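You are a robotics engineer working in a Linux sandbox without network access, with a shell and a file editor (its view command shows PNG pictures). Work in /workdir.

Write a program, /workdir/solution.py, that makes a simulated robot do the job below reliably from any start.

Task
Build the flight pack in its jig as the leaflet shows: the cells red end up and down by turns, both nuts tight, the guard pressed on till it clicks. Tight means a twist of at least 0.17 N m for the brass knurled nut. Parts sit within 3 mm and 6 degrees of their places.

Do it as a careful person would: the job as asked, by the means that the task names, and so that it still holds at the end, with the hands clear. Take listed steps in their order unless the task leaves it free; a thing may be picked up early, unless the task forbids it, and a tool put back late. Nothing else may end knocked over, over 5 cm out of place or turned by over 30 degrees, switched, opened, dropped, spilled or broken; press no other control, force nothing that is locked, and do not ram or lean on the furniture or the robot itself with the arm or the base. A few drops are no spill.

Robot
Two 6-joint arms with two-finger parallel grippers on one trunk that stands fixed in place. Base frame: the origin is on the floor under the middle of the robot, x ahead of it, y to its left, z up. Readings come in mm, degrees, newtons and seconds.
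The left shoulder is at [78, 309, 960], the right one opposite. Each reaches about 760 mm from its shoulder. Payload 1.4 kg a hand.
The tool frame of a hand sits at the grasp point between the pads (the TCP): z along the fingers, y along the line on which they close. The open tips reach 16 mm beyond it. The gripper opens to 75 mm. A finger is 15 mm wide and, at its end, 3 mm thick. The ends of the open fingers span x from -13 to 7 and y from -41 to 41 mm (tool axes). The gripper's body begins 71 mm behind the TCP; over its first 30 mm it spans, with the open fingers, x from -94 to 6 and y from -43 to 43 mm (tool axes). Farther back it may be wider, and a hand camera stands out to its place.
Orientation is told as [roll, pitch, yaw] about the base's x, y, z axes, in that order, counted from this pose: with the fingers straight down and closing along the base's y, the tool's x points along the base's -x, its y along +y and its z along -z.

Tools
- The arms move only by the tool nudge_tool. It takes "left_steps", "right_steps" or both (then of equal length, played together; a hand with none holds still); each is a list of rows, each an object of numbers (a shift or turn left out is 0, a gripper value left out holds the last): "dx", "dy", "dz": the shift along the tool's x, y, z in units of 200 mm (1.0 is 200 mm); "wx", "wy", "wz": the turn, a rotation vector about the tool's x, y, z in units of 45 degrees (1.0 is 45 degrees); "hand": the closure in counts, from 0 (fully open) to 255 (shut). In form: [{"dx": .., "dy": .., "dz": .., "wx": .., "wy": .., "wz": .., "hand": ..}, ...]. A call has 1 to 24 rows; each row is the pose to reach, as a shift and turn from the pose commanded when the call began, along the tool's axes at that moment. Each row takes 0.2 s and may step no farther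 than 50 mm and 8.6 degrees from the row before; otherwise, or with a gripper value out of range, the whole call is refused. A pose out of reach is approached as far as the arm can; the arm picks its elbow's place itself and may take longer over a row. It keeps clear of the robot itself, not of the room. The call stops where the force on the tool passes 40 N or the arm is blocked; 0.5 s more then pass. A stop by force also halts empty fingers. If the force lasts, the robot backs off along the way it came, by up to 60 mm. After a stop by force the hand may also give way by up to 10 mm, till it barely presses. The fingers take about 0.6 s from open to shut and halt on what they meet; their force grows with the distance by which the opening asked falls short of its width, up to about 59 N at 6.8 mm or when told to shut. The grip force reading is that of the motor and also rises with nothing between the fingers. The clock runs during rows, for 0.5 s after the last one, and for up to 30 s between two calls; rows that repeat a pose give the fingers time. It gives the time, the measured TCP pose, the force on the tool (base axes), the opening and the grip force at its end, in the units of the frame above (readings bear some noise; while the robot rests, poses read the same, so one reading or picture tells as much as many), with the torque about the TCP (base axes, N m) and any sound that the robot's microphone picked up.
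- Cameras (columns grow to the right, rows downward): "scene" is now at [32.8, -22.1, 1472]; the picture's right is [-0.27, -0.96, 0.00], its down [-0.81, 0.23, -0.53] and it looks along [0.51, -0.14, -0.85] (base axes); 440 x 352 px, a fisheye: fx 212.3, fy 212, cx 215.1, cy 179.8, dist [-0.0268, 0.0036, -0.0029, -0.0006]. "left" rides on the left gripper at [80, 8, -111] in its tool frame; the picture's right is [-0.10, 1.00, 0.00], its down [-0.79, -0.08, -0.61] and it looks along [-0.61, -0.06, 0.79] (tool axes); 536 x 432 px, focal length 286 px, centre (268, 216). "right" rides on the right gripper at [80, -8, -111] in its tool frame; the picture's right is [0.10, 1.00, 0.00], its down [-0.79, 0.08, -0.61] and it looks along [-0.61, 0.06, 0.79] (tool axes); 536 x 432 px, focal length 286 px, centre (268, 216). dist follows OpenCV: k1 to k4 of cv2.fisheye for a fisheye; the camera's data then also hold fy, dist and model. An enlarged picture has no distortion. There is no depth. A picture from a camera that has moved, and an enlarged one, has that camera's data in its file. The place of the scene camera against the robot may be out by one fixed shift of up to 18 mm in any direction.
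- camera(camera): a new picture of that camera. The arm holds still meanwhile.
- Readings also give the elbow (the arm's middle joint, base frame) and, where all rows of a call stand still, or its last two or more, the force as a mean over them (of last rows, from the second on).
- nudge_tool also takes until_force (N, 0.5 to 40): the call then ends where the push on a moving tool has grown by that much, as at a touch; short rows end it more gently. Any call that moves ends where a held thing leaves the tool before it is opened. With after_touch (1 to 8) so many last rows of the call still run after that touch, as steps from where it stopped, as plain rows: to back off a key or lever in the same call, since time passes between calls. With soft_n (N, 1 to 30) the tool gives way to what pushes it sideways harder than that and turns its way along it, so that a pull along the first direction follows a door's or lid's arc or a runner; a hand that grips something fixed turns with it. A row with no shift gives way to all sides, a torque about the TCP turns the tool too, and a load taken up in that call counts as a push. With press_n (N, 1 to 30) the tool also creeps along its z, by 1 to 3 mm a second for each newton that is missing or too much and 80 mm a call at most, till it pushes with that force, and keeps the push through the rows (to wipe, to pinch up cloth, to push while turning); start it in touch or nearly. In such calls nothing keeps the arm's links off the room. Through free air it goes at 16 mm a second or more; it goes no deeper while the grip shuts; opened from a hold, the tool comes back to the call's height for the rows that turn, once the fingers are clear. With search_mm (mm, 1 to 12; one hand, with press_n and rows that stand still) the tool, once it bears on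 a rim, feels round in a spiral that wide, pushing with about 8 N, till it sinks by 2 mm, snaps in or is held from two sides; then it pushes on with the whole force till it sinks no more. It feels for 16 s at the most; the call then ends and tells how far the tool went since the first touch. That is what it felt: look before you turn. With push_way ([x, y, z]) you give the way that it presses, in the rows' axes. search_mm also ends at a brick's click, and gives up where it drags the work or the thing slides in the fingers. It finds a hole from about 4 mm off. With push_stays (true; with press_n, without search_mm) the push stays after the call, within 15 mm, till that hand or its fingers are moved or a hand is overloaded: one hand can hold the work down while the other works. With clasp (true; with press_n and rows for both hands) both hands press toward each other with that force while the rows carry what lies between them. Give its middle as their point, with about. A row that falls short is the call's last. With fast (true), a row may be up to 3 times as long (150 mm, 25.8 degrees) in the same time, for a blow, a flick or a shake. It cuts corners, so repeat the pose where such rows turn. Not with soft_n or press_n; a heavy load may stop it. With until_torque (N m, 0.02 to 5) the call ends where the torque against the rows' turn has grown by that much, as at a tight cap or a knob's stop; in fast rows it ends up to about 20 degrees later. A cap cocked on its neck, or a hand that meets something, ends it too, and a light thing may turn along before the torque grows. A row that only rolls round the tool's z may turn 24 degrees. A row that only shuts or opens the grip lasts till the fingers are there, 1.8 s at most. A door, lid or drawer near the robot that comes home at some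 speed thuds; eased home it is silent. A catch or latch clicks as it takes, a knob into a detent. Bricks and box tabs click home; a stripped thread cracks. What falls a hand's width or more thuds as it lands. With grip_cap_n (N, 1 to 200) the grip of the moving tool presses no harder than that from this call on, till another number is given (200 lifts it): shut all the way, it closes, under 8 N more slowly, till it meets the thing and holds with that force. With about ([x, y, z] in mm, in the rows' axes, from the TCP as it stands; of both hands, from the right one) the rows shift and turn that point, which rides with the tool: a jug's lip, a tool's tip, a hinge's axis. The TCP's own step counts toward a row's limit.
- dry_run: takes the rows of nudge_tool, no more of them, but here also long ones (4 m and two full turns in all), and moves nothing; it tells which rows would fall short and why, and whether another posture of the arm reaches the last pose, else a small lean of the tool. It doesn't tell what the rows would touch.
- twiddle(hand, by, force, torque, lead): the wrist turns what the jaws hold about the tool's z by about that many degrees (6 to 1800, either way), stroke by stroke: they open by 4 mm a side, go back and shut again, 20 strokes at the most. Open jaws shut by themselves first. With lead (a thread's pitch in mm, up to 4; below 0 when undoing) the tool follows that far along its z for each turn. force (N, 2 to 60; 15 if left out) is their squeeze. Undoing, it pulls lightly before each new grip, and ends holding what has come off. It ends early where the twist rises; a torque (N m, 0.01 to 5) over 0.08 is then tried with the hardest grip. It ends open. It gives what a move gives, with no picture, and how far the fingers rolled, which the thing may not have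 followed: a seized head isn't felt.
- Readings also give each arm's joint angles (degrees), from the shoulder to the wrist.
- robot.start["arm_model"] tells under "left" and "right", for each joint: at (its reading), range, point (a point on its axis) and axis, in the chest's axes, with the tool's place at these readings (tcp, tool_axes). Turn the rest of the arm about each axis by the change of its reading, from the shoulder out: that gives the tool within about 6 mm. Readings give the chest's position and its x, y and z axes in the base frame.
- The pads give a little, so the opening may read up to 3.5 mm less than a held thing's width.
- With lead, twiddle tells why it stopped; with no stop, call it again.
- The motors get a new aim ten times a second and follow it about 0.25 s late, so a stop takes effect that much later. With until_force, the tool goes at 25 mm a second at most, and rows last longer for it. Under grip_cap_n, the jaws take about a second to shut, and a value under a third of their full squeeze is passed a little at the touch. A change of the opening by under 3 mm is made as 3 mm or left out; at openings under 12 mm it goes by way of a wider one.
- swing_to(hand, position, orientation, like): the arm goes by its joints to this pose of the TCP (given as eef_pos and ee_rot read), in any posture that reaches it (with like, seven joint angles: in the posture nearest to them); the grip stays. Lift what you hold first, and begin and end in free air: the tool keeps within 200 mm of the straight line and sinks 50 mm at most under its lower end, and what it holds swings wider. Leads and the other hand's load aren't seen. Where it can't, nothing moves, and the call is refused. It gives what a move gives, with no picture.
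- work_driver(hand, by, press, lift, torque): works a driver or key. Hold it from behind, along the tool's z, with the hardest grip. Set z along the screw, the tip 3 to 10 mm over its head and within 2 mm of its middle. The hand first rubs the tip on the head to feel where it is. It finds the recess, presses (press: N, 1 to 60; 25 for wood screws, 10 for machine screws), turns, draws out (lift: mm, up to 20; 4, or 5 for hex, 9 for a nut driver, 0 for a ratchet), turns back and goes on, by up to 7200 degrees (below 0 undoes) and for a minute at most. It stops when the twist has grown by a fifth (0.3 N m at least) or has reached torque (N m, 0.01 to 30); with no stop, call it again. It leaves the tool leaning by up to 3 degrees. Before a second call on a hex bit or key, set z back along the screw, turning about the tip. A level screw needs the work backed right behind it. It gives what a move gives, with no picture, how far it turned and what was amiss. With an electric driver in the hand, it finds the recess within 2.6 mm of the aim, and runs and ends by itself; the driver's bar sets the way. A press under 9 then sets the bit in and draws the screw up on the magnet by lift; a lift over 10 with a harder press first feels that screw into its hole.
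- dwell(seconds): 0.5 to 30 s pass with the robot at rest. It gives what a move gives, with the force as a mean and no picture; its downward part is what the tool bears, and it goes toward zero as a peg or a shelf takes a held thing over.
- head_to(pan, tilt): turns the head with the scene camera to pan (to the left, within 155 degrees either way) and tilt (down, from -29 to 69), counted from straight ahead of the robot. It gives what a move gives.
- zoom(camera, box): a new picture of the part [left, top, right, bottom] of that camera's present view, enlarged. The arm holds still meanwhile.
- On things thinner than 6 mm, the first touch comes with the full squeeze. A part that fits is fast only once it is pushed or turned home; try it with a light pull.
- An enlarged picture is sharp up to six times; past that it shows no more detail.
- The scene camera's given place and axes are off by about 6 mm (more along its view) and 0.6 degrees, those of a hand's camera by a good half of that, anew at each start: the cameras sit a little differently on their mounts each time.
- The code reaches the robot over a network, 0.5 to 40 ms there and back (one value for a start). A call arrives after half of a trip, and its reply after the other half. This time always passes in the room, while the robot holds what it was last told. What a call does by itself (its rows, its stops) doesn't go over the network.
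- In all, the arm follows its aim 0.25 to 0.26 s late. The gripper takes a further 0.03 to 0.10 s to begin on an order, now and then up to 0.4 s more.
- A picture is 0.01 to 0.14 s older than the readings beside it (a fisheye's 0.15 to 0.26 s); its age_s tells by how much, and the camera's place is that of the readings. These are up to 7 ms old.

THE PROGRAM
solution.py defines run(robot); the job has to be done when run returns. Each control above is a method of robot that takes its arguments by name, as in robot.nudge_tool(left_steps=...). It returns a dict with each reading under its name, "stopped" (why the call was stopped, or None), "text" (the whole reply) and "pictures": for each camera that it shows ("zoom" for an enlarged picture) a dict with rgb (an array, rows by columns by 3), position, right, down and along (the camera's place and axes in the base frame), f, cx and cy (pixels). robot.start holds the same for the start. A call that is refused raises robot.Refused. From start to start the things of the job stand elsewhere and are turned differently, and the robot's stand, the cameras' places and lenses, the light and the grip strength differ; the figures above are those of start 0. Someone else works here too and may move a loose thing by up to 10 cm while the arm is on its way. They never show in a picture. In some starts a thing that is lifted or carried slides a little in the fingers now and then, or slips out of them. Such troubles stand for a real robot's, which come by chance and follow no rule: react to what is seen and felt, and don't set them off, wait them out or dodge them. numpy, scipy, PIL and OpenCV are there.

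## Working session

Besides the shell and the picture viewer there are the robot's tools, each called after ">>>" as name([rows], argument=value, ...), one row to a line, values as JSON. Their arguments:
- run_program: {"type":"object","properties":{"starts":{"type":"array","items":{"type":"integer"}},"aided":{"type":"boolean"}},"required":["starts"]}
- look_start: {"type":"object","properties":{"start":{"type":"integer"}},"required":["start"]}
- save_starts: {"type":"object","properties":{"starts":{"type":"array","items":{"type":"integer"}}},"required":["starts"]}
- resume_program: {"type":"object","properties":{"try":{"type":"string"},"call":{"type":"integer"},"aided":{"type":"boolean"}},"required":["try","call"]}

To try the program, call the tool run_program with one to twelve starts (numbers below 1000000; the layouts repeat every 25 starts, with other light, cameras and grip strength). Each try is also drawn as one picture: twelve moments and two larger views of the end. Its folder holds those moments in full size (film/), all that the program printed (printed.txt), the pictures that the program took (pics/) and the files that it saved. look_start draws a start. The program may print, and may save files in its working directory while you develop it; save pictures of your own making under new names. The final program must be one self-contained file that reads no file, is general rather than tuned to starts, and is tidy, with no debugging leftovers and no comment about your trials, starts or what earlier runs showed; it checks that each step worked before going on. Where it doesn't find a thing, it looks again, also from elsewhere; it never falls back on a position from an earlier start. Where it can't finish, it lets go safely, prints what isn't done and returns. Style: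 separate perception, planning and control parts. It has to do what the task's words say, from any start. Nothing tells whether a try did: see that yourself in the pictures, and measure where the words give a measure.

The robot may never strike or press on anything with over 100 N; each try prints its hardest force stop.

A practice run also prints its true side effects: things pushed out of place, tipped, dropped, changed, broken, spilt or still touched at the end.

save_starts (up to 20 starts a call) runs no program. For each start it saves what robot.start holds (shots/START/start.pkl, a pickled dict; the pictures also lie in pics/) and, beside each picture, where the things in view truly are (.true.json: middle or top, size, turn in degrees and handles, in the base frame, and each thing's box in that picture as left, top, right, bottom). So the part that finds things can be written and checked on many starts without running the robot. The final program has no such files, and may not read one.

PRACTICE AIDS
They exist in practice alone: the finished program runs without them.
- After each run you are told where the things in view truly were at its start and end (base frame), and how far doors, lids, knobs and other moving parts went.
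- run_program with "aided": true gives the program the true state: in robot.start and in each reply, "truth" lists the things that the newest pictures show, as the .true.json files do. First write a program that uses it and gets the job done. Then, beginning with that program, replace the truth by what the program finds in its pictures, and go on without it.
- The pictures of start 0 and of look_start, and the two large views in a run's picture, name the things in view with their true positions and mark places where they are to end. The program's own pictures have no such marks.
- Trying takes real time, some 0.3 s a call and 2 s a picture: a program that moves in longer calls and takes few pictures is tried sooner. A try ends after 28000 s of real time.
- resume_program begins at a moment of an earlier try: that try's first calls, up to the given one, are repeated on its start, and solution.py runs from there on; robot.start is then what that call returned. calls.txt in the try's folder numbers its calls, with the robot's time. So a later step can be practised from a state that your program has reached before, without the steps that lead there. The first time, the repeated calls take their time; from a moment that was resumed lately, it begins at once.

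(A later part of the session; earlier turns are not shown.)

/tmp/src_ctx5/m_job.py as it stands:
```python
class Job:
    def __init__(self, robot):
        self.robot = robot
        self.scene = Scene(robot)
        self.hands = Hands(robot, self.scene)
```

```bash
cd /workdir; cat src/k_arm.py src/l_hands.py
```

```text
# ======================================================================================
# Control
# ======================================================================================

class Slip(Trouble):
    """The fingers lost their hold."""


class Stall(Trouble):
    """The twist against a turn has grown to the limit that was set."""


def closure(opening):
    return int(np.clip(round(255 * (1 - opening / FULL_OPENING)), 0, 255))


class ArmErrors:
    """Learns from the pictures how the tool's true pose differs from the one that the motors tell.

    It is a Gaussian process over postures: a misplaced base, joint offsets that vary smoothly, and a local rest.
    """

    BASE = spread((12, 12, 4), (0.3, 0.3, 0.7)) ** 2
    JOINT_OFFSET = (np.array([0.6, 0.8, 0.8, 1.8, 1.8, 1.8]) * DEG) ** 2
    JOINT_CHANGE = (np.array([0.15, 0.3, 0.3, 0.5, 0.5, 0.5]) * DEG) ** 2
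    LOCAL = spread(0.7, 0.25) ** 2
    PIVOT = np.array([500.0, 0.0, TABLE_Z])

    def __init__(self, kin):
        self.kin, self.samples = kin, []
        self.base_shift = np.zeros(3)

    def features(self, q):
        lever = skew(self.kin.forward(q)[:3, 3] - self.PIVOT)
        return np.block([[np.eye(3), -lever], [np.zeros((3, 3)), np.eye(3)]]), self.kin.jacobian(q)

    def kernel(self, a, b):
        (qa, na, base_a, joints_a), (qb, nb, base_b, joints_b) = a, b
        apart = ((qa[:, None] - qb) ** 2).sum(-1)
        joints = self.JOINT_OFFSET + self.JOINT_CHANGE * np.exp(-apart / (2 * 0.7 ** 2))[..., None]
        local = np.exp(-np.sqrt(apart) / 0.3 - np.abs(na[:, None] - nb) / 6)
        out = (np.einsum('aik,k,bjk->aibj', base_a, self.BASE, base_b, optimize=True)
               + np.einsum('aik,abk,bjk->aibj', joints_a, joints, joints_b, optimize=True)
               + np.einsum('ab,ij->aibj', local, np.diag(self.LOCAL)))
        return out.reshape(6 * len(qa), -1)

    def add(self, q, error, covariance):
        number = self.samples[-1][1] + 1 if self.samples else 0
        self.samples.append((q, number, *self.features(q), error, covariance))
        if len(self.samples) > 45:
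            postures = np.array([sample[0] for sample in self.samples])
            nearest = [np.linalg.norm(postures[k + 1:] - postures[k], axis=1).min() for k in range(len(postures) - 6)]
            del self.samples[int(np.argmin(nearest))]
        *self.inputs, errors, noises = map(np.array, zip(*self.samples))
        self.precision = np.linalg.inv(self.kernel(self.inputs, self.inputs) + block_diag(*noises))
        self.weights = self.precision @ errors.ravel()
        self.base_shift = (self.BASE * (self.inputs[2].reshape(-1, 6).T @ self.weights))[:3]

    def predict(self, q):
        """The expected error at a posture, and its covariance."""
        number = self.samples[-1][1] + 0.3 if self.samples else 0
        here = [np.array([item]) for item in (q, number, *self.features(q))]
        own = self.kernel(here, here)
        if not self.samples:
            return np.zeros(6), own
        link = self.kernel(here, self.inputs)
        return link @ self.weights, own - link @ self.precision @ link.T


class Arm:
    """One arm with its gripper and camera. It moves by joint angles and allows for the joints' friction."""

    FRICTION = np.array([0.38, 1.4, 0.55, 0.52, 0.55, 0.6]) * DEG
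    SCATTER = np.array([0.08, 0.25, 0.15, 0.1, 0.1, 0.2]) * DEG
    STIFFNESS = np.array([80, 80, 80, 10, 10, 10]) * 1000.0
    SHOULDER = np.eye(6)[1]

    def __init__(self, robot, side):
        self.robot, self.side = robot, side
        self.kin = Kinematics(robot.start, side)
        self.errors = ArmErrors(self.kin)
        self.tool = Frame(np.eye(4))
        self.jaws = {sign: Frame(np.eye(4), self.tool) for sign in (-1, 1)}
        self.fingers = [Body('finger', hull, np.eye(4), self.jaws[sign])
                        for sign in (-1, 1) for hull in FINGER_HULLS[sign]]
        self.bodies = self.fingers + [Body('palm', hull, np.eye(4), self.tool) for hull in PALM_HULLS]
        self.held, self.parked, self.shut, self.clicks = None, False, False, 0
        self.lags = np.array([-self.FRICTION, self.FRICTION])
        self.take_readings(robot.start)
        self.command = self.read
        self.camera = Frame(inverse(self.read) @ camera_pose(robot.start['pictures'][side]), self.tool)
        sign = 1 if side == 'left' else -1
        self.park_posture = self.kin.exact(pose((200, 480 * sign, 980), rot(UP * sign * 45 * DEG) @ FINGERS_DOWN))

    def reading(self, name):
        return self.reply[f'{self.side}_{name}']

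    def take_readings(self, reply):
        self.reply = reply
        axes = Rotation.from_euler('xyz', self.reading('ee_rot'), degrees=True).as_matrix() @ FINGERS_DOWN
        angles = np.array(self.reading('joint angles'))[MOVING_JOINTS] * DEG
        self.q = self.kin.fused(angles, pose(self.reading('eef_pos'), axes))
        self.read = self.kin.forward(self.q)
        self.opening = self.reading('width')
        self.clicks += bool(re.search('heard.*(snap|click)', reply['text']))
        self.tool.local = displaced(self.read, self.error_at(self.q))
        for sign, jaw in self.jaws.items():
            jaw.local = pose((0, sign * self.opening / 2, 0))

    def error_at(self, q):
        return self.errors.predict(q)[0]

    def true_tool(self, q):
        return displaced(self.kin.forward(q), self.error_at(q))

    def posture_for(self, tool):
        """The joint readings at which the tool truly has that pose."""
        q = self.q if np.abs(self.kin.solve(tool)[0] - self.q).max() < 0.2 else self.kin.solve(tool)[0]
        for _ in range(3):
            q = self.kin.exact(displaced(tool, -self.error_at(q)))
        return q

    def nudge(self, rows, **options):
        self.parked = False
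        self.shut = rows[-1]['hand'] == closure(0) if 'hand' in rows[-1] else self.shut
        self.take_readings(self.robot.nudge_tool(**{f'{self.side}_steps': rows}, **options))
        stop = self.reply['stopped']
        if stop:
            self.command = self.read
            raise Slip(stop) if 'left the tool' in stop else Stall(stop) if 'torque' in stop else Trouble(stop)

    def send(self, postures, opening=None, **options):
        """Commands these joint angles, one row each."""
        aims = [self.kin.forward(q) for q in postures]
        poses = []
        for before, after in zip([self.command] + aims, aims):
            twist = twist_between(before, after)
            count = int(max(np.linalg.norm(twist[:3]) / 48, np.linalg.norm(twist[3:]) / (8.2 * DEG))) + 1
            poses += [blend(before, after, (k + 1) / count) for k in range(count)]
        for first in range(0, len(poses), 24):
            rows = []
            for aim in poses[first:first + 24]:
                values = twist_between(self.command, aim) / np.repeat([200, 45 * DEG], 3)
                rows.append(dict(zip(('dx', 'dy', 'dz', 'wx', 'wy', 'wz'), map(float, values))))
                if opening is not None:
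                    rows[-1]['hand'] = closure(opening)
            self.nudge(rows, **options)
            self.command = aim

    def anchor(self):
        """Makes the present pose the commanded one."""
        self.command = self.read
        self.take_readings(self.robot.swing_to(hand=self.side, position=self.reading('eef_pos'),
                                               orientation=self.reading('ee_rot'), like=self.reading('joint angles')))

    def wait(self, seconds):
        self.take_readings(self.robot.dwell(seconds=seconds))

    def lead(self, way):
        """How far commands must lie from the readings for joints that move down (-1), rest (0) or move up (1)."""
        return self.lags.mean(0) + way * (self.lags[1] - self.lags[0]) / 2

    def finish(self, commands, goal, way, opening=None):
        """Sends commands that end at a goal and then rest there, and learns what each joint trails.

        The robot ignores very small steps, so the last rows waver within the friction of the shoulder.
        """
        before, aim, rest = self.q, goal + self.lead(way), goal + self.lead(0)
        waver = self.SHOULDER * 0.5 * DEG
        ramp = [aim - way * waver * 2, aim - way * waver] if way[1] else [aim + waver, aim - waver]
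        self.send([*commands, *ramp, aim, *[aim] * int(2 * abs(way[1])), rest + waver, rest], opening)
        gain = np.where(np.abs(self.q - before) < 0.07 * DEG, 0.8, 0.5)
        change = np.clip((goal - self.q) * gain, -0.3 * self.FRICTION, 0.3 * self.FRICTION)
        self.lags += change * [way < 0, way > 0]
        self.lags = np.clip(self.lags, np.outer([-1.9, 0.3], self.FRICTION), np.outer([-0.3, 1.9], self.FRICTION))

    def follow(self, postures, opening=None, rest=True, **options):
        """Goes along the postures, leading each joint by what it trails in its direction of travel."""
        commands, way = [], np.zeros(6)
        path = np.array([self.q, *postures])
        for k, q in enumerate(postures):
            ahead = path[min(k + 2, len(postures))] - path[k]
            way = np.where(np.abs(ahead) > 0.1 * DEG, np.sign(ahead), way)
            commands.append(q + self.lead(way))
        if rest:
            self.finish(commands, postures[-1], way, opening)
        else:
            self.send(commands + commands[-1:], opening, **options)

    def relax(self):
        self.send([self.q + self.lead(0) + self.SHOULDER * waver * DEG for waver in (0.5, 0)])

    def trim(self, change):
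        """Turns some joints by a little and leaves the others at rest."""
        self.finish([], self.q + change, np.sign(change))

    def push(self, point, force, rows=5):
        """Commands the joints so far past their places that they push a point straight down with that force."""
        lever = point - self.tool.world[:3, 3]
        wrench = np.r_[-UP, np.cross(lever, -UP)] * force
        goal = self.q + (self.kin.jacobian(self.q).T @ wrench) / self.STIFFNESS
        start = self.kin.exact(self.command)
        self.send([start + (goal - start) * min(1, (k + 1) / rows) for k in range(rows + 2)])

    def best_trim(self, miss, slopes):
        """The change of few joints that is likely to leave the least of a miss; each one that moves adds scatter."""
        options = []
        for moving in map(np.array, box_points(*[(False, True)] * 6)[1:]):
            j = slopes[:, moving]
            step = -np.linalg.solve(j.T @ j + np.eye(moving.sum()) / (3 * DEG) ** 2, j.T @ miss)
            change = np.zeros(6)
            change[moving] = step
            left = ((miss + j @ step) ** 2).sum() + ((j * self.SCATTER[moving]) ** 2).sum()
            options.append((left + (step ** 2).sum() / (3 * DEG) ** 2, change))
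        return min(options, key=lambda option: option[0])[1]

    def slopes(self, measure):
        """A measure of the tool's true pose, and how it changes with each joint."""
        tool = self.tool.world
        value = measure(tool)
        moves = self.kin.jacobian(self.q).T * 1e-4
        return value, np.array([(measure(displaced(tool, move)) - value) / 1e-4 for move in moves]).T

    def travel(self, route, opening=None):
        """Goes through the postures of a route with a soft start and end."""
        corners = np.array([self.q, *route])
        marks = row_marks(corners)
        count = int(marks[-1]) + 4
        speed = np.minimum(1, np.minimum(np.arange(1, count + 1), np.arange(count, 0, -1)) / 4)
        along = np.cumsum(speed) / speed.sum() * marks[-1]
        self.follow(list(np.array([np.interp(along, marks, column) for column in corners.T]).T), opening)
        if np.abs(self.q - route[-1]).max() > 4 * DEG:
            self.anchor()
            raise Trouble(f'the {self.side} arm did not get where it was sent')

    def line(self, tool, step=6.0):
        """Postures along the straight way to a true tool pose."""
        goal = self.kin.forward(self.posture_for(tool))
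        twist = twist_between(self.read, goal)
        count = int(max(np.linalg.norm(twist[:3]) / step, np.linalg.norm(twist[3:]) / (step * 0.5 * DEG))) + 1
        return [self.kin.exact(blend(self.read, goal, (k + 1) / count)) for k in range(count)]

    def rise(self, height):
        self.follow(self.line(shifted(self.tool.world, UP * height)))

    def grip(self, opening, force=200):
        self.nudge([{'hand': closure(opening)}], grip_cap_n=force)

    def press(self, force):
        """Lets the robot creep straight down till it pushes with that force."""
        self.nudge([{'dz': 0.0}] * 15, press_n=force, push_way=[float(v) for v in -self.tool.world[2, :3]])
        self.anchor()

    def wide_view(self):
        return View(self.robot.camera(camera=self.side)['pictures'][self.side], self.camera)

    def close_views(self, wide, points):
        """An enlarged picture of these points, or none where it would add little to the wide one."""
        box = zoom_box(wide.project(points), wide.size, wide.size[0] / 4)
        if box[2] - box[0] > 0.7 * wide.size[0]:
            return []
        return [View(self.robot.zoom(camera=self.side, box=box)['pictures']['zoom'], self.camera)]

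    def tool_spread(self):
        """How well the tool's pose is known, along its own axes."""
        axes = block_diag(*[self.read[:3, :3]] * 2)
        return np.sqrt(np.diag(axes.T @ self.errors.predict(self.q)[1] @ axes))

    def learn(self, covariance):
        """Takes the tool frame's present pose as measured."""
        axes = block_diag(*[self.tool.local[:3, :3]] * 2)
        noise = axes @ covariance @ axes.T + np.diag(spread(0.15, 0.06) ** 2)
        self.errors.add(self.q, displacement(self.read, self.tool.local), noise)


class Seat(Frame):
    """One of the like-looking poses in which a part fills a slot, and how far the part is from it."""

    def __init__(self, part, base, place, slot):
        super().__init__(inverse(base.world) @ place, base)
        self.part, self.slot, self.entry = part, slot, slot.entry
        self.foot = UP * (0 if place[2, 2] > -0.5 else part.shape.high[2])
        lever, upright = part.shape.high[0], 1 / (2.5 * DEG)
        turning = lever / slot.play if SYMMETRY[part.name] else 0
        self.weights = np.array([1 / slot.play, 1 / slot.play, 0, upright, max(lever / 3, upright), turning])

    def miss(self, place):
        """Shift and turn of the part from its seat, along the base's axes."""
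        goal, axes = self.world, self.parent.world[:3, :3]
        return np.r_[(apply(place, self.foot) - apply(goal, self.foot)) @ axes,
                     rotvec(place[:3, :3] @ goal[:3, :3].T) @ axes]

    @property
    def height(self):
        return self.miss(self.part.world)[2]

    def is_within(self, height, turn_deg):
        """Whether the part is over its seat and that low; the higher end of a long one counts too."""
        miss = self.miss(self.part.world)
        level = miss[2] + max(0, abs(miss[4]) * self.part.shape.high[0] - 1.5)
        return np.hypot(*miss[:2]) < 2.5 and level < height and np.linalg.norm(miss[3:]) < turn_deg * DEG

    @property
    def engaged(self):
        return self.is_within(self.entry - 2.5, 12)

    @property
    def focus(self):
        corners = self.part.shape.corners * (1, 1, 0) + self.foot
        return np.vstack([apply(self.world, corners * (1.2, 1.5, 1)) + UP * (self.entry + z) for z in (-10, 25)])

    def tool_at(self, height):
        return shifted(self.world, UP * height) @ inverse(self.part.local)

    def landing(self, arm):
        """The weighted miss with which the part would come down if the shoulder alone turned, and its slopes."""
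        miss, slopes = arm.slopes(lambda tool: self.miss(tool @ self.part.local))
        miss[2] -= self.entry
        arc = slopes[:, 1] / slopes[2, 1]
        return self.weights * (miss - arc * miss[2]), self.weights[:, None] * (slopes - np.outer(arc, slopes[2]))


class Hands:
    """The moves that the assembly steps are made of."""

    NUT_SQUEEZE, NUT_TWIST = 30.0, 0.27

    def __init__(self, robot, scene):
        self.scene, self.tracker = scene, Tracker(scene)
        self.arms = [Arm(robot, side) for side in ('left', 'right')]
        self.random = np.random.default_rng(1)

    # Free flight

    def park(self, arm):
        if not arm.parked:
            arm.travel(plan_route(arm, Surroundings(self.scene, [arm.held]), arm.park_posture))
            arm.parked = True

    def fly(self, arm, tool, opening=None):
        for other in self.arms:
            if other is not arm:
                self.park(other)
        posture = arm.posture_for(tool)
        if arm.kin.solve(arm.kin.forward(posture))[1] < 0 or np.abs(displacement(arm.true_tool(posture), tool)).max() > 3:
            raise Trouble(f'the {arm.side} arm cannot reach there')
        arm.travel(plan_route(arm, Surroundings(self.scene, [arm.held]), posture), opening)

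    def look_out(self, arm, bearing):
        """Holds a hand high over the table, turned that far from the jig."""
        way = self.scene.jig.centre - arm.kin.base
        axes = rot(UP * (np.arctan2(way[1], way[0]) + bearing))
        spot = arm.kin.base * (1, 1, 0) + axes @ (390, 0, TABLE_Z + 190)
        self.fly(arm, pose(spot, axes @ rot((0, -10 * DEG, 0)) @ FINGERS_DOWN), FULL_OPENING)

    def look_round(self, name):
        for arm, bearing in box_points(self.arms, np.array([0, -30, 30]) * DEG):
            if self.scene.lacks(name):
                with suppress(Trouble):
                    self.look_out(arm, bearing)
                    self.tracker.look_for(arm, name)

    def steer(self, arm, tool, tolerance=1.5):
        """Brings the tool to a true pose nearby, as well as the readings can tell."""
        if np.linalg.norm(arm.tool.world[:3, 3] - tool[:3, 3]) > 4:
            arm.follow(arm.line(tool))
        weights = 1 / spread(tolerance, tolerance * 1.2)
        for _ in range(4):
            miss, slopes = arm.slopes(lambda at: weights * displacement(tool, at))
            if np.linalg.norm(miss) < 1:
                break
            arm.trim(arm.best_trim(miss, slopes))

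    # Taking and leaving

    def approach(self, arm, part, hold, rise, opening):
        """Comes down to a tool pose in the frame of a loose part, looking on the way."""
        self.fly(arm, shifted(part.world @ hold, UP * rise), opening)
        self.tracker.locate(arm, part)
        for height in (12, 0, 0):
            goal = shifted(part.world @ hold, UP * height)
            if np.linalg.norm(arm.tool.world[:3, 3] - goal[:3, 3]) > 1.8:
                self.steer(arm, goal)
                self.tracker.follow(arm, part)

    def grasp(self, plan):
        arm, part = plan.arm, plan.part
        self.approach(arm, part, plan.hold, plan.source.rise, plan.take_opening)
        arm.grip(0)
        if not -3.8 < arm.opening - plan.width < 2.5:
            raise Trouble(f'the {part.name} was missed')
        self.scene.stale |= is_propped(part) and not self.tracker.in_rack(part) and not part.lies_on(self.scene.jig)
        part.attach(arm.tool)
        arm.held = part

    def lift(self, arm, rise):
        arm.rise(rise)
        self.tracker.observe(arm, arm.held, arm.held.outline, spread(2.5, 3), head=False)

    def release(self, arm, opening):
        arm.relax()
        arm.held.attach(None)
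        arm.held = None
        arm.grip(opening)
        arm.rise(LIFT)

    def put_down(self, arm, place, opening):
        part = arm.held
        seat = Seat(part, Frame(np.eye(4)), place, ON_TABLE)
        self.fly(arm, seat.tool_at(LIFT))
        for height in (14, 6):
            with suppress(Trouble):
                self.tracker.observe(arm, part, part.outline, spread(1.5, 2))
            self.steer(arm, seat.tool_at(height), 2)
        self.swing(arm, seat, -4)
        self.release(arm, opening)
        part.local = grounded(part)
        self.tracker.locate(arm, part)

    def pull(self, plan):
        arm, part = plan.arm, plan.part
        self.approach(arm, part, inverse(part.world) @ plan.tools()[0], LIFT, 0)
        self.scene.stale = True
        arm.follow([arm.posture_for(tool) for tool in plan.tools()[1:]], rest=False)
        part.local = plan.places()[-1]
        arm.rise(LIFT)

    def back_off(self, arm):
        """Puts down what a hand still holds, or else opens it and draws it up; then parks it."""
        if arm.parked:
            return
        arm.wait(1)
        part = arm.held
        if part is not None and arm.opening > 8:
            arm.rise(clear_rise(self.scene, part))
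            with suppress(Trouble):
                self.tracker.observe(arm, part, part.outline, spread(3, 6))
            self.put_down(arm, *plan_put_down(arm, self.scene, self.random))
        else:
            if part is not None:
                part.attach(None)
                part.local, arm.held = grounded(part), None
            if arm.shut and arm.opening > 3:
                arm.relax()
                arm.grip(arm.opening + 12)
            if arm.tool.world[2, 3] < TABLE_Z + 130:
                arm.rise(LIFT)
        self.park(arm)

    # Fitting parts

    def watch(self, arm, seat):
        self.tracker.observe(arm, seat.part, seat.focus, spread(1, 1))

    def bring(self, arm, seat):
        """Carries the part to its seat and holds it just over it."""
        rise = seat.slot.rise
        self.fly(arm, seat.tool_at(rise))
        self.tracker.observe(arm, seat.part, np.vstack([seat.focus, seat.part.outline]), spread(1.5, 2))
        if Surroundings(self.scene, [seat.part]).gripper(seat.tool_at(0), arm.opening) < -1.5:
            raise Trouble(f'the {seat.part.name} sits badly in the fingers')
        if rise > seat.entry + 25:
            self.steer(arm, seat.tool_at(rise - 4), 2)
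            if not self.lower(arm, seat, seat.entry + 16):
                raise Trouble(f'the {seat.part.name} is caught above its seat')
        arm.follow(arm.line(seat.tool_at(seat.entry + 7), 4))

    def align(self, arm, seat, hover=6.5, tries=10):
        """Looks and trims the joints till the part would land in its seat."""
        for count in range(tries):
            self.watch(arm, seat)
            miss, slopes = seat.landing(arm)
            height, rise = arm.slopes(lambda tool: seat.miss(tool @ seat.part.local)[2:3] - seat.entry - hover)
            if np.linalg.norm(miss) < 0.55 * (1 + count / tries):
                return
            arm.trim(arm.best_trim(np.r_[miss, height / 7], np.vstack([slopes, rise / 7])))

    def swing(self, arm, seat, height):
        """Lowers the part with the shoulder alone, so that friction keeps the other joints as they are."""
        miss, rise = arm.slopes(lambda tool: seat.miss(tool @ seat.part.local)[2:3] - height)
        change = -arm.SHOULDER * miss[0] / rise[0, 1]
        count = int(abs(miss[0]) / 2.5) + 1
        arm.send([arm.q + arm.lead(np.sign(change)) + change * min(1, k / count) for k in range(count + 3)])

    def lower(self, arm, seat, height, stage=14.0):
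        """Takes the part straight down in short stages; tells whether it got there."""
        while seat.height > height + 4:
            start = seat.height
            aim = start - (start - height) / np.ceil((start - height) / stage)
            arm.follow(arm.line(seat.tool_at(aim), 5), rest=False)
            if seat.height > (start + aim) / 2 + 1:
                return False
        return True

    def rock(self, arm):
        """Circles with the wrist while the arm keeps pressing."""
        base = arm.kin.exact(arm.command)
        angles = np.arange(1, 13) * np.pi / 3
        circle = np.c_[np.zeros((12, 3)), np.cos(angles), np.sin(angles), np.sin(angles / 2)] * 1.8 * DEG
        arm.send([*(base + circle), base])

    def engage(self, arm, seat):
        """Sets the part into the mouth of its seat."""
        for _ in range(6):
            self.align(arm, seat)
            self.swing(arm, seat, seat.entry - 6)
            self.watch(arm, seat)
            if not seat.engaged:
                self.rock(arm)
                self.watch(arm, seat)
            if seat.engaged:
                return
            arm.follow(arm.line(seat.tool_at(seat.entry + 8)))
        raise Trouble(f'the {seat.part.name} does not enter its seat')

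    def slide_home(self, arm, seat):
        """Slides an engaged part down to its seat, rocking it where it catches; tells whether it got there."""
        for count in range(5):
            if self.lower(arm, seat, 0):
                arm.follow(arm.line(seat.tool_at(-3 - count), 3), rest=False)
                self.watch(arm, seat)
                if seat.height < 1.0 + 0.2 * count:
                    return True
            self.rock(arm)
        return False

    def press_till_click(self, arm, seat):
        """Pushes ever harder; the robot may take the push for a block and end it."""
        for force in (12, 19, 25, None):
            if not arm.clicks:
                try:
                    arm.push(seat.part.centre, force) if force else arm.press(28)
                except Slip:
                    raise
                except Trouble:
                    arm.wait(0.5)

    # Nuts

    def watch_nut(self, stroke):
        nut = stroke.nut
        focus = np.vstack([nut.outline + shift for shift in box_points((-4, 4), (-8, 8), (-6, 18))])
        self.tracker.observe(stroke.arm, nut, focus, spread((0.1, 0.1, 0.5), 0.1))
        nut.home = shifted(nut.home, UP * (nut.local[2, 3] - nut.home[2, 3]))

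    def wind(self, stroke, watch):
        """Gives a nut one stroke and comes back open; tells how far the hand turned and what stopped it."""
        arm, nut, stop = stroke.arm, stroke.nut, None
        self.steer(arm, stroke.tool(0), 2.2)
        arm.grip(0, self.NUT_SQUEEZE)
        if abs(arm.opening - 21) > 2.2:
            raise Trouble('the nut is not between the fingers')
        try:
            arm.follow([arm.posture_for(stroke.tool(angle, -1.5)) for angle in stroke.angles(stroke.span)[1:]],
                       rest=False, until_torque=self.NUT_TWIST)
        except (Slip, Stall) as trouble:
            stop = trouble
        turned = max(stroke.turned(), 0)
        nut.local = nut.home = shifted(nut.home, -UP * THREAD_PITCH * turned / (2 * np.pi))
        if watch:
            self.watch_nut(stroke)
        way_back = [(turned, 5), *((angle, 10) for angle in stroke.angles(turned)[::-1]), (0, 6), (0, 3), (0, 0.5)]
        arm.follow([arm.q] * 3 + [arm.posture_for(stroke.tool(*spot)) for spot in way_back], stroke.OPENING)
        return turned, stop

    def screw(self, nut, gap=-np.inf):
        """Turns a nut down till it is that near the cover, or else till it is tight; tells how far it turned.

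        It is tight when the twist has ended two strokes running, the second of them at once.
        """
        stroke = plan_stroke(self.arms, nut, Surroundings(self.scene, [nut]))
        self.fly(stroke.arm, stroke.tool(0, 22), stroke.OPENING)
        self.watch_nut(stroke)
        self.steer(stroke.arm, stroke.tool(0), 2.2)
        self.watch_nut(stroke)
        total, stops = 0.0, []
        for count in range(int(11 * 2 * np.pi / stroke.span)):
            tight = len(stops) >= 4 or len(stops) >= 2 and isinstance(stops[-1], Stall)
            if tight or nut.home[2, 3] < COVER_TOP + gap:
                break
            turned, stop = self.wind(stroke, watch=count % 2)
            total += turned
            stops = [] if stop is None else [*stops, stop] if turned < 35 * DEG else [stop]
        else:
            raise Trouble('the nut does not go down its thread')
        stroke.arm.rise(22)
        self.watch_nut(stroke)
        if nut.home[2, 3] > COVER_TOP + max(gap, 0) + 1.5:
            raise Trouble('the nut has stopped above the cover')
        return total
```

```bash
cd /workdir; cat src/m_job.py src/g_track.py
```

```text
class Job:
    """The steps of the leaflet, each repeated till it is seen to have worked."""

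    TRIES = 16

    def __init__(self, robot):
        self.robot = robot
        self.scene = Scene(robot)
        self.hands = Hands(robot, self.scene)
        self.planner = Planner(self.scene, self.hands.arms)
        self.filled, self.tight = {}, False

    def prepare(self):
        """Clears the head's view, finds the things, and finds out where the hands and their cameras truly are."""
        for arm in self.hands.arms:
            arm.travel([arm.park_posture])
            arm.parked = True
        self.first_of([partial(self.scene.survey, pan, tilt) for pan, tilt in ((0, 58), (12, 50), (-12, 64))])
        for arm in self.hands.arms:
            self.first_of([partial(self.calibrate, arm, bearing * DEG) for bearing in (0, 15, -15)])

    def calibrate(self, arm, bearing):
        self.hands.look_out(arm, bearing)
        self.hands.tracker.place_camera(arm)
        self.hands.tracker.place_hand(arm)

    @staticmethod
    def first_of(ways):
        for way in ways[:-1]:
            with suppress(Trouble):
                return way()
        return ways[-1]()

    def regroup(self, slot):
        """Takes the hands out of the way and finds the loose parts anew."""
        for arm in self.hands.arms:
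            self.hands.back_off(arm)
        wanted = None if slot in self.filled else slot
        self.scene.take_stock(self.scene.overview(), wanted)
        if wanted:
            self.hands.look_round(slot.name)

    def insist(self, slot, step):
        """Repeats a step on a slot till it gives a result, and regroups after each trouble."""
        for _ in range(self.TRIES):
            try:
                if self.scene.stale:
                    self.regroup(slot)
                result = step(slot)
                if result is not None:
                    return result
            except (Trouble, self.robot.Refused) as trouble:
                print(f'{slot.name}: {trouble}')
                self.scene.stale = True
        raise Trouble(f'the {slot.name} could not be finished')

    def seated_part(self, slot):
        """The loose part that fills a slot, if any; from then on it belongs to the pack."""
        base = self.scene.base_for(slot)
        for part in self.scene.loose(slot.name):
            for place in base.world @ slot.local @ spins(slot.name, 180):
                seat = Seat(part, base, place, slot)
                if slot is GUARD_SLOT:
                    home = seat.engaged and any(arm.clicks for arm in self.hands.arms)
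                else:
                    home = seat.is_within(1.8, 8 if slot in NUT_SLOTS else 4)
                if home:
                    part.attach(base)
                    part.local = part.home = seat.local
                    self.filled[slot] = part
                    return part
        return None

    def transfer(self, plan):
        arm, hands = plan.arm, self.hands
        seat = plan.slot and Seat(plan.part, self.scene.base_for(plan.slot), plan.place, plan.slot)
        hands.grasp(plan)
        if not seat:
            hands.lift(arm, plan.source.rise)
            return hands.put_down(arm, plan.place, plan.leave_opening)
        if not seat.engaged:
            hands.lift(arm, plan.source.rise)
            hands.bring(arm, seat)
            hands.engage(arm, seat)
        if plan.slot is GUARD_SLOT:
            hands.press_till_click(arm, seat)
        else:
            hands.slide_home(arm, seat)
        hands.release(arm, plan.leave_opening)
        return hands.watch(arm, seat)

    def fill(self, slot):
        """One move toward filling a slot; gives the part once it is there."""
        if not self.seated_part(slot):
            plan = self.planner.next_move(slot)
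            try:
                self.hands.pull(plan) if isinstance(plan, Pull) else self.transfer(plan)
            except Trouble:
                self.planner.distrust(plan)
                raise
        return self.filled.get(slot) or self.seated_part(slot)

    def fit_nuts(self):
        """A nut that bears on the cover alone would tip it, so the first waits just above till the second is down."""
        first, second = NUT_SLOTS
        self.insist(first, self.fill)
        self.insist(first, lambda slot: self.hands.screw(self.filled[slot], gap=1.4))
        self.insist(second, self.fill)
        for count, slot in enumerate([second, first] * 3):
            turned = self.insist(slot, lambda slot: self.hands.screw(self.filled[slot]))
            if count >= 2 and turned < 70 * DEG:
                break
        self.tight = True

    def build(self):
        self.prepare()
        for slot in (SHELL_SLOT, *CELL_SLOTS, *PLATE_SLOTS):
            self.insist(slot, self.fill)
        self.fit_nuts()
        for arm in self.hands.arms:
            arm.clicks = 0
        self.insist(GUARD_SLOT, self.fill)

    def finish(self):
        """Takes the hands clear and prints what is not done."""
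        for arm in self.hands.arms if self.scene.leaflet else []:
            for _ in range(3):
                with suppress(Trouble, self.robot.Refused):
                    self.hands.back_off(arm)
        missing = [f'{slot.name} not fitted' for slot in SLOTS if slot not in self.filled]
        missing += [] if self.tight else ['nuts not tight']
        if self.filled:
            missing += [f'{part.name} out of place' for part in self.hands.tracker.misplaced()]
        print('Not done: ' + ', '.join(missing) if missing else 'The flight pack is built.')


def run(robot):
    job = Job(robot)
    try:
        job.build()
    except (Trouble, robot.Refused) as trouble:
        print(f'Stopped: {trouble}')
    job.finish()
class Tracker:
    """Follows a hand and the part that it works on in new pictures; the things nearby serve as marks."""

    SEEN = 0.3
    SEATED = spread((0.4, 0.4, 0.25), (0.6, 0.3, 0.3))
    RESTING = spread((0.6, 0.6, 0.05), (0.05, 0.05, 0.2))

    def __init__(self, scene):
        self.scene = scene

    def place_camera(self, arm):
        """Finds how the hand camera sits on its mount, from the open fingers."""
        wide = arm.wide_view()
        tips = apply(arm.tool.world, box_points((-20, 8), (-50, 50), (-15, 18)))
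        ends = [body for body in arm.fingers if body.shape.high[2] > -20]
        fit = Fit([wide, *arm.close_views(wide, tips)], ends, arm.bodies, {arm.camera: spread((2.5, 2.5, 5), 0.3)})
        return fit.refine(16, 10, 5, 3, 2)

    def place_hand(self, arm):
        """Finds a hand's pose from all the things that its camera shows."""
        things = self.scene.bodies
        fit = Fit([arm.wide_view()], things, things + arm.bodies, {arm.tool: arm.tool_spread()})
        fit.coarse(60).refine(16, 10, 6, 3, 2)
        shares, counts = np.array([fit.support(body) for body in things]).T
        if shares @ counts < self.SEEN * max(counts.sum(), 100):
            raise Trouble(f'the {arm.side} camera does not show what it should')
        arm.learn(fit.covariance(arm.tool))
        return fit

    def is_seen(self, fit, body, least_count=12):
        share, count = fit.support(body)
        return share > self.SEEN or count < least_count

    def observe(self, arm, part, focus, freedom, head=True):
        """Fits the hand, the part and the marks to new pictures of the focus points."""
        middle, before, bodies = focus.mean(0), part.local, self.scene.bodies + arm.bodies
        marks = [body for body in self.scene.bodies
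                 if body is not part and np.linalg.norm(body.outline - middle, axis=1).min() < 170]
        free = {body: lying_spread(self.RESTING, body.world) if body.home is None else self.SEATED for body in marks}
        free.update({arm.tool: arm.tool_spread() * 1.5, part: freedom})
        views = [arm.wide_view()] + ([self.scene.view(focus)] if head else [])
        fit = Fit(views, [part, *marks], bodies, free).refine(12, 7, 3)
        views += arm.close_views(views[0], focus)
        if not self.is_seen(fit.refine(5, 3, 2), part):
            part.local = before
            Fit(views, [part], bodies, {part: freedom * 6}).coarse(25).refine(16, 10, 6)
            fit = Fit(views, [part, *marks], bodies, free).refine(7, 5, 3, 2)
            if not self.is_seen(fit, part):
                part.local = before
                raise Trouble(f'the {part.name} is not where it should be')
        arm.learn(fit.covariance(arm.tool))
        self.scene.stale |= not all(self.is_seen(fit, body, 60) for body in marks if body.parent is None)
        return fit

    def in_rack(self, part):
        return part.name == 'cell' and part.lies_on(self.scene.rack)

    def locate(self, arm, part):
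        """The first look from above at a loose part, which also tells whether it lies on something."""
        before, in_rack = Body(part.name, part.shape, part.world), self.in_rack(part)
        self.observe(arm, part, part.outline, lying_spread(FLAT / 2, part.world) if in_rack else spread(3, 3))
        if not in_rack and not is_propped(part, 4):
            part.local = grounded(part)
        if np.linalg.norm(part.outline - before.outline, axis=1).max() > 16:
            raise Trouble(f'the {part.name} has moved')

    def follow(self, arm, part):
        """A later look at a loose part."""
        flat = self.in_rack(part) or not is_propped(part)
        freedom = lying_spread(FLAT / 5, part.world) if flat else spread(1, 1)
        self.observe(arm, part, part.outline, freedom, head=not flat)

    def look_for(self, arm, name):
        """Searches a hand camera's view for the parts of a kind that are missing."""
        chart = Map(self.place_hand(arm).views)
        chart.explain(self.scene.bodies + arm.bodies)
        while self.scene.lacks(name) and self.scene.find(name, chart, hiding=arm.bodies):
            pass

    def misplaced(self):
        """The parts of the pack that the head does not see where they were put."""
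        pack = [body for body in self.scene.bodies if body.home is not None]
        view = self.scene.view(np.vstack([body.outline for body in pack]))
        fit = Fit([view], pack, self.scene.bodies, {body: self.SEATED * 3 for body in pack}).refine(8, 5, 3, 2)
        return [body for body in pack if not self.is_seen(fit, body, 30)
                or (np.abs(twist_between(body.home, body.local)) > spread(3, 6)).any()]
```

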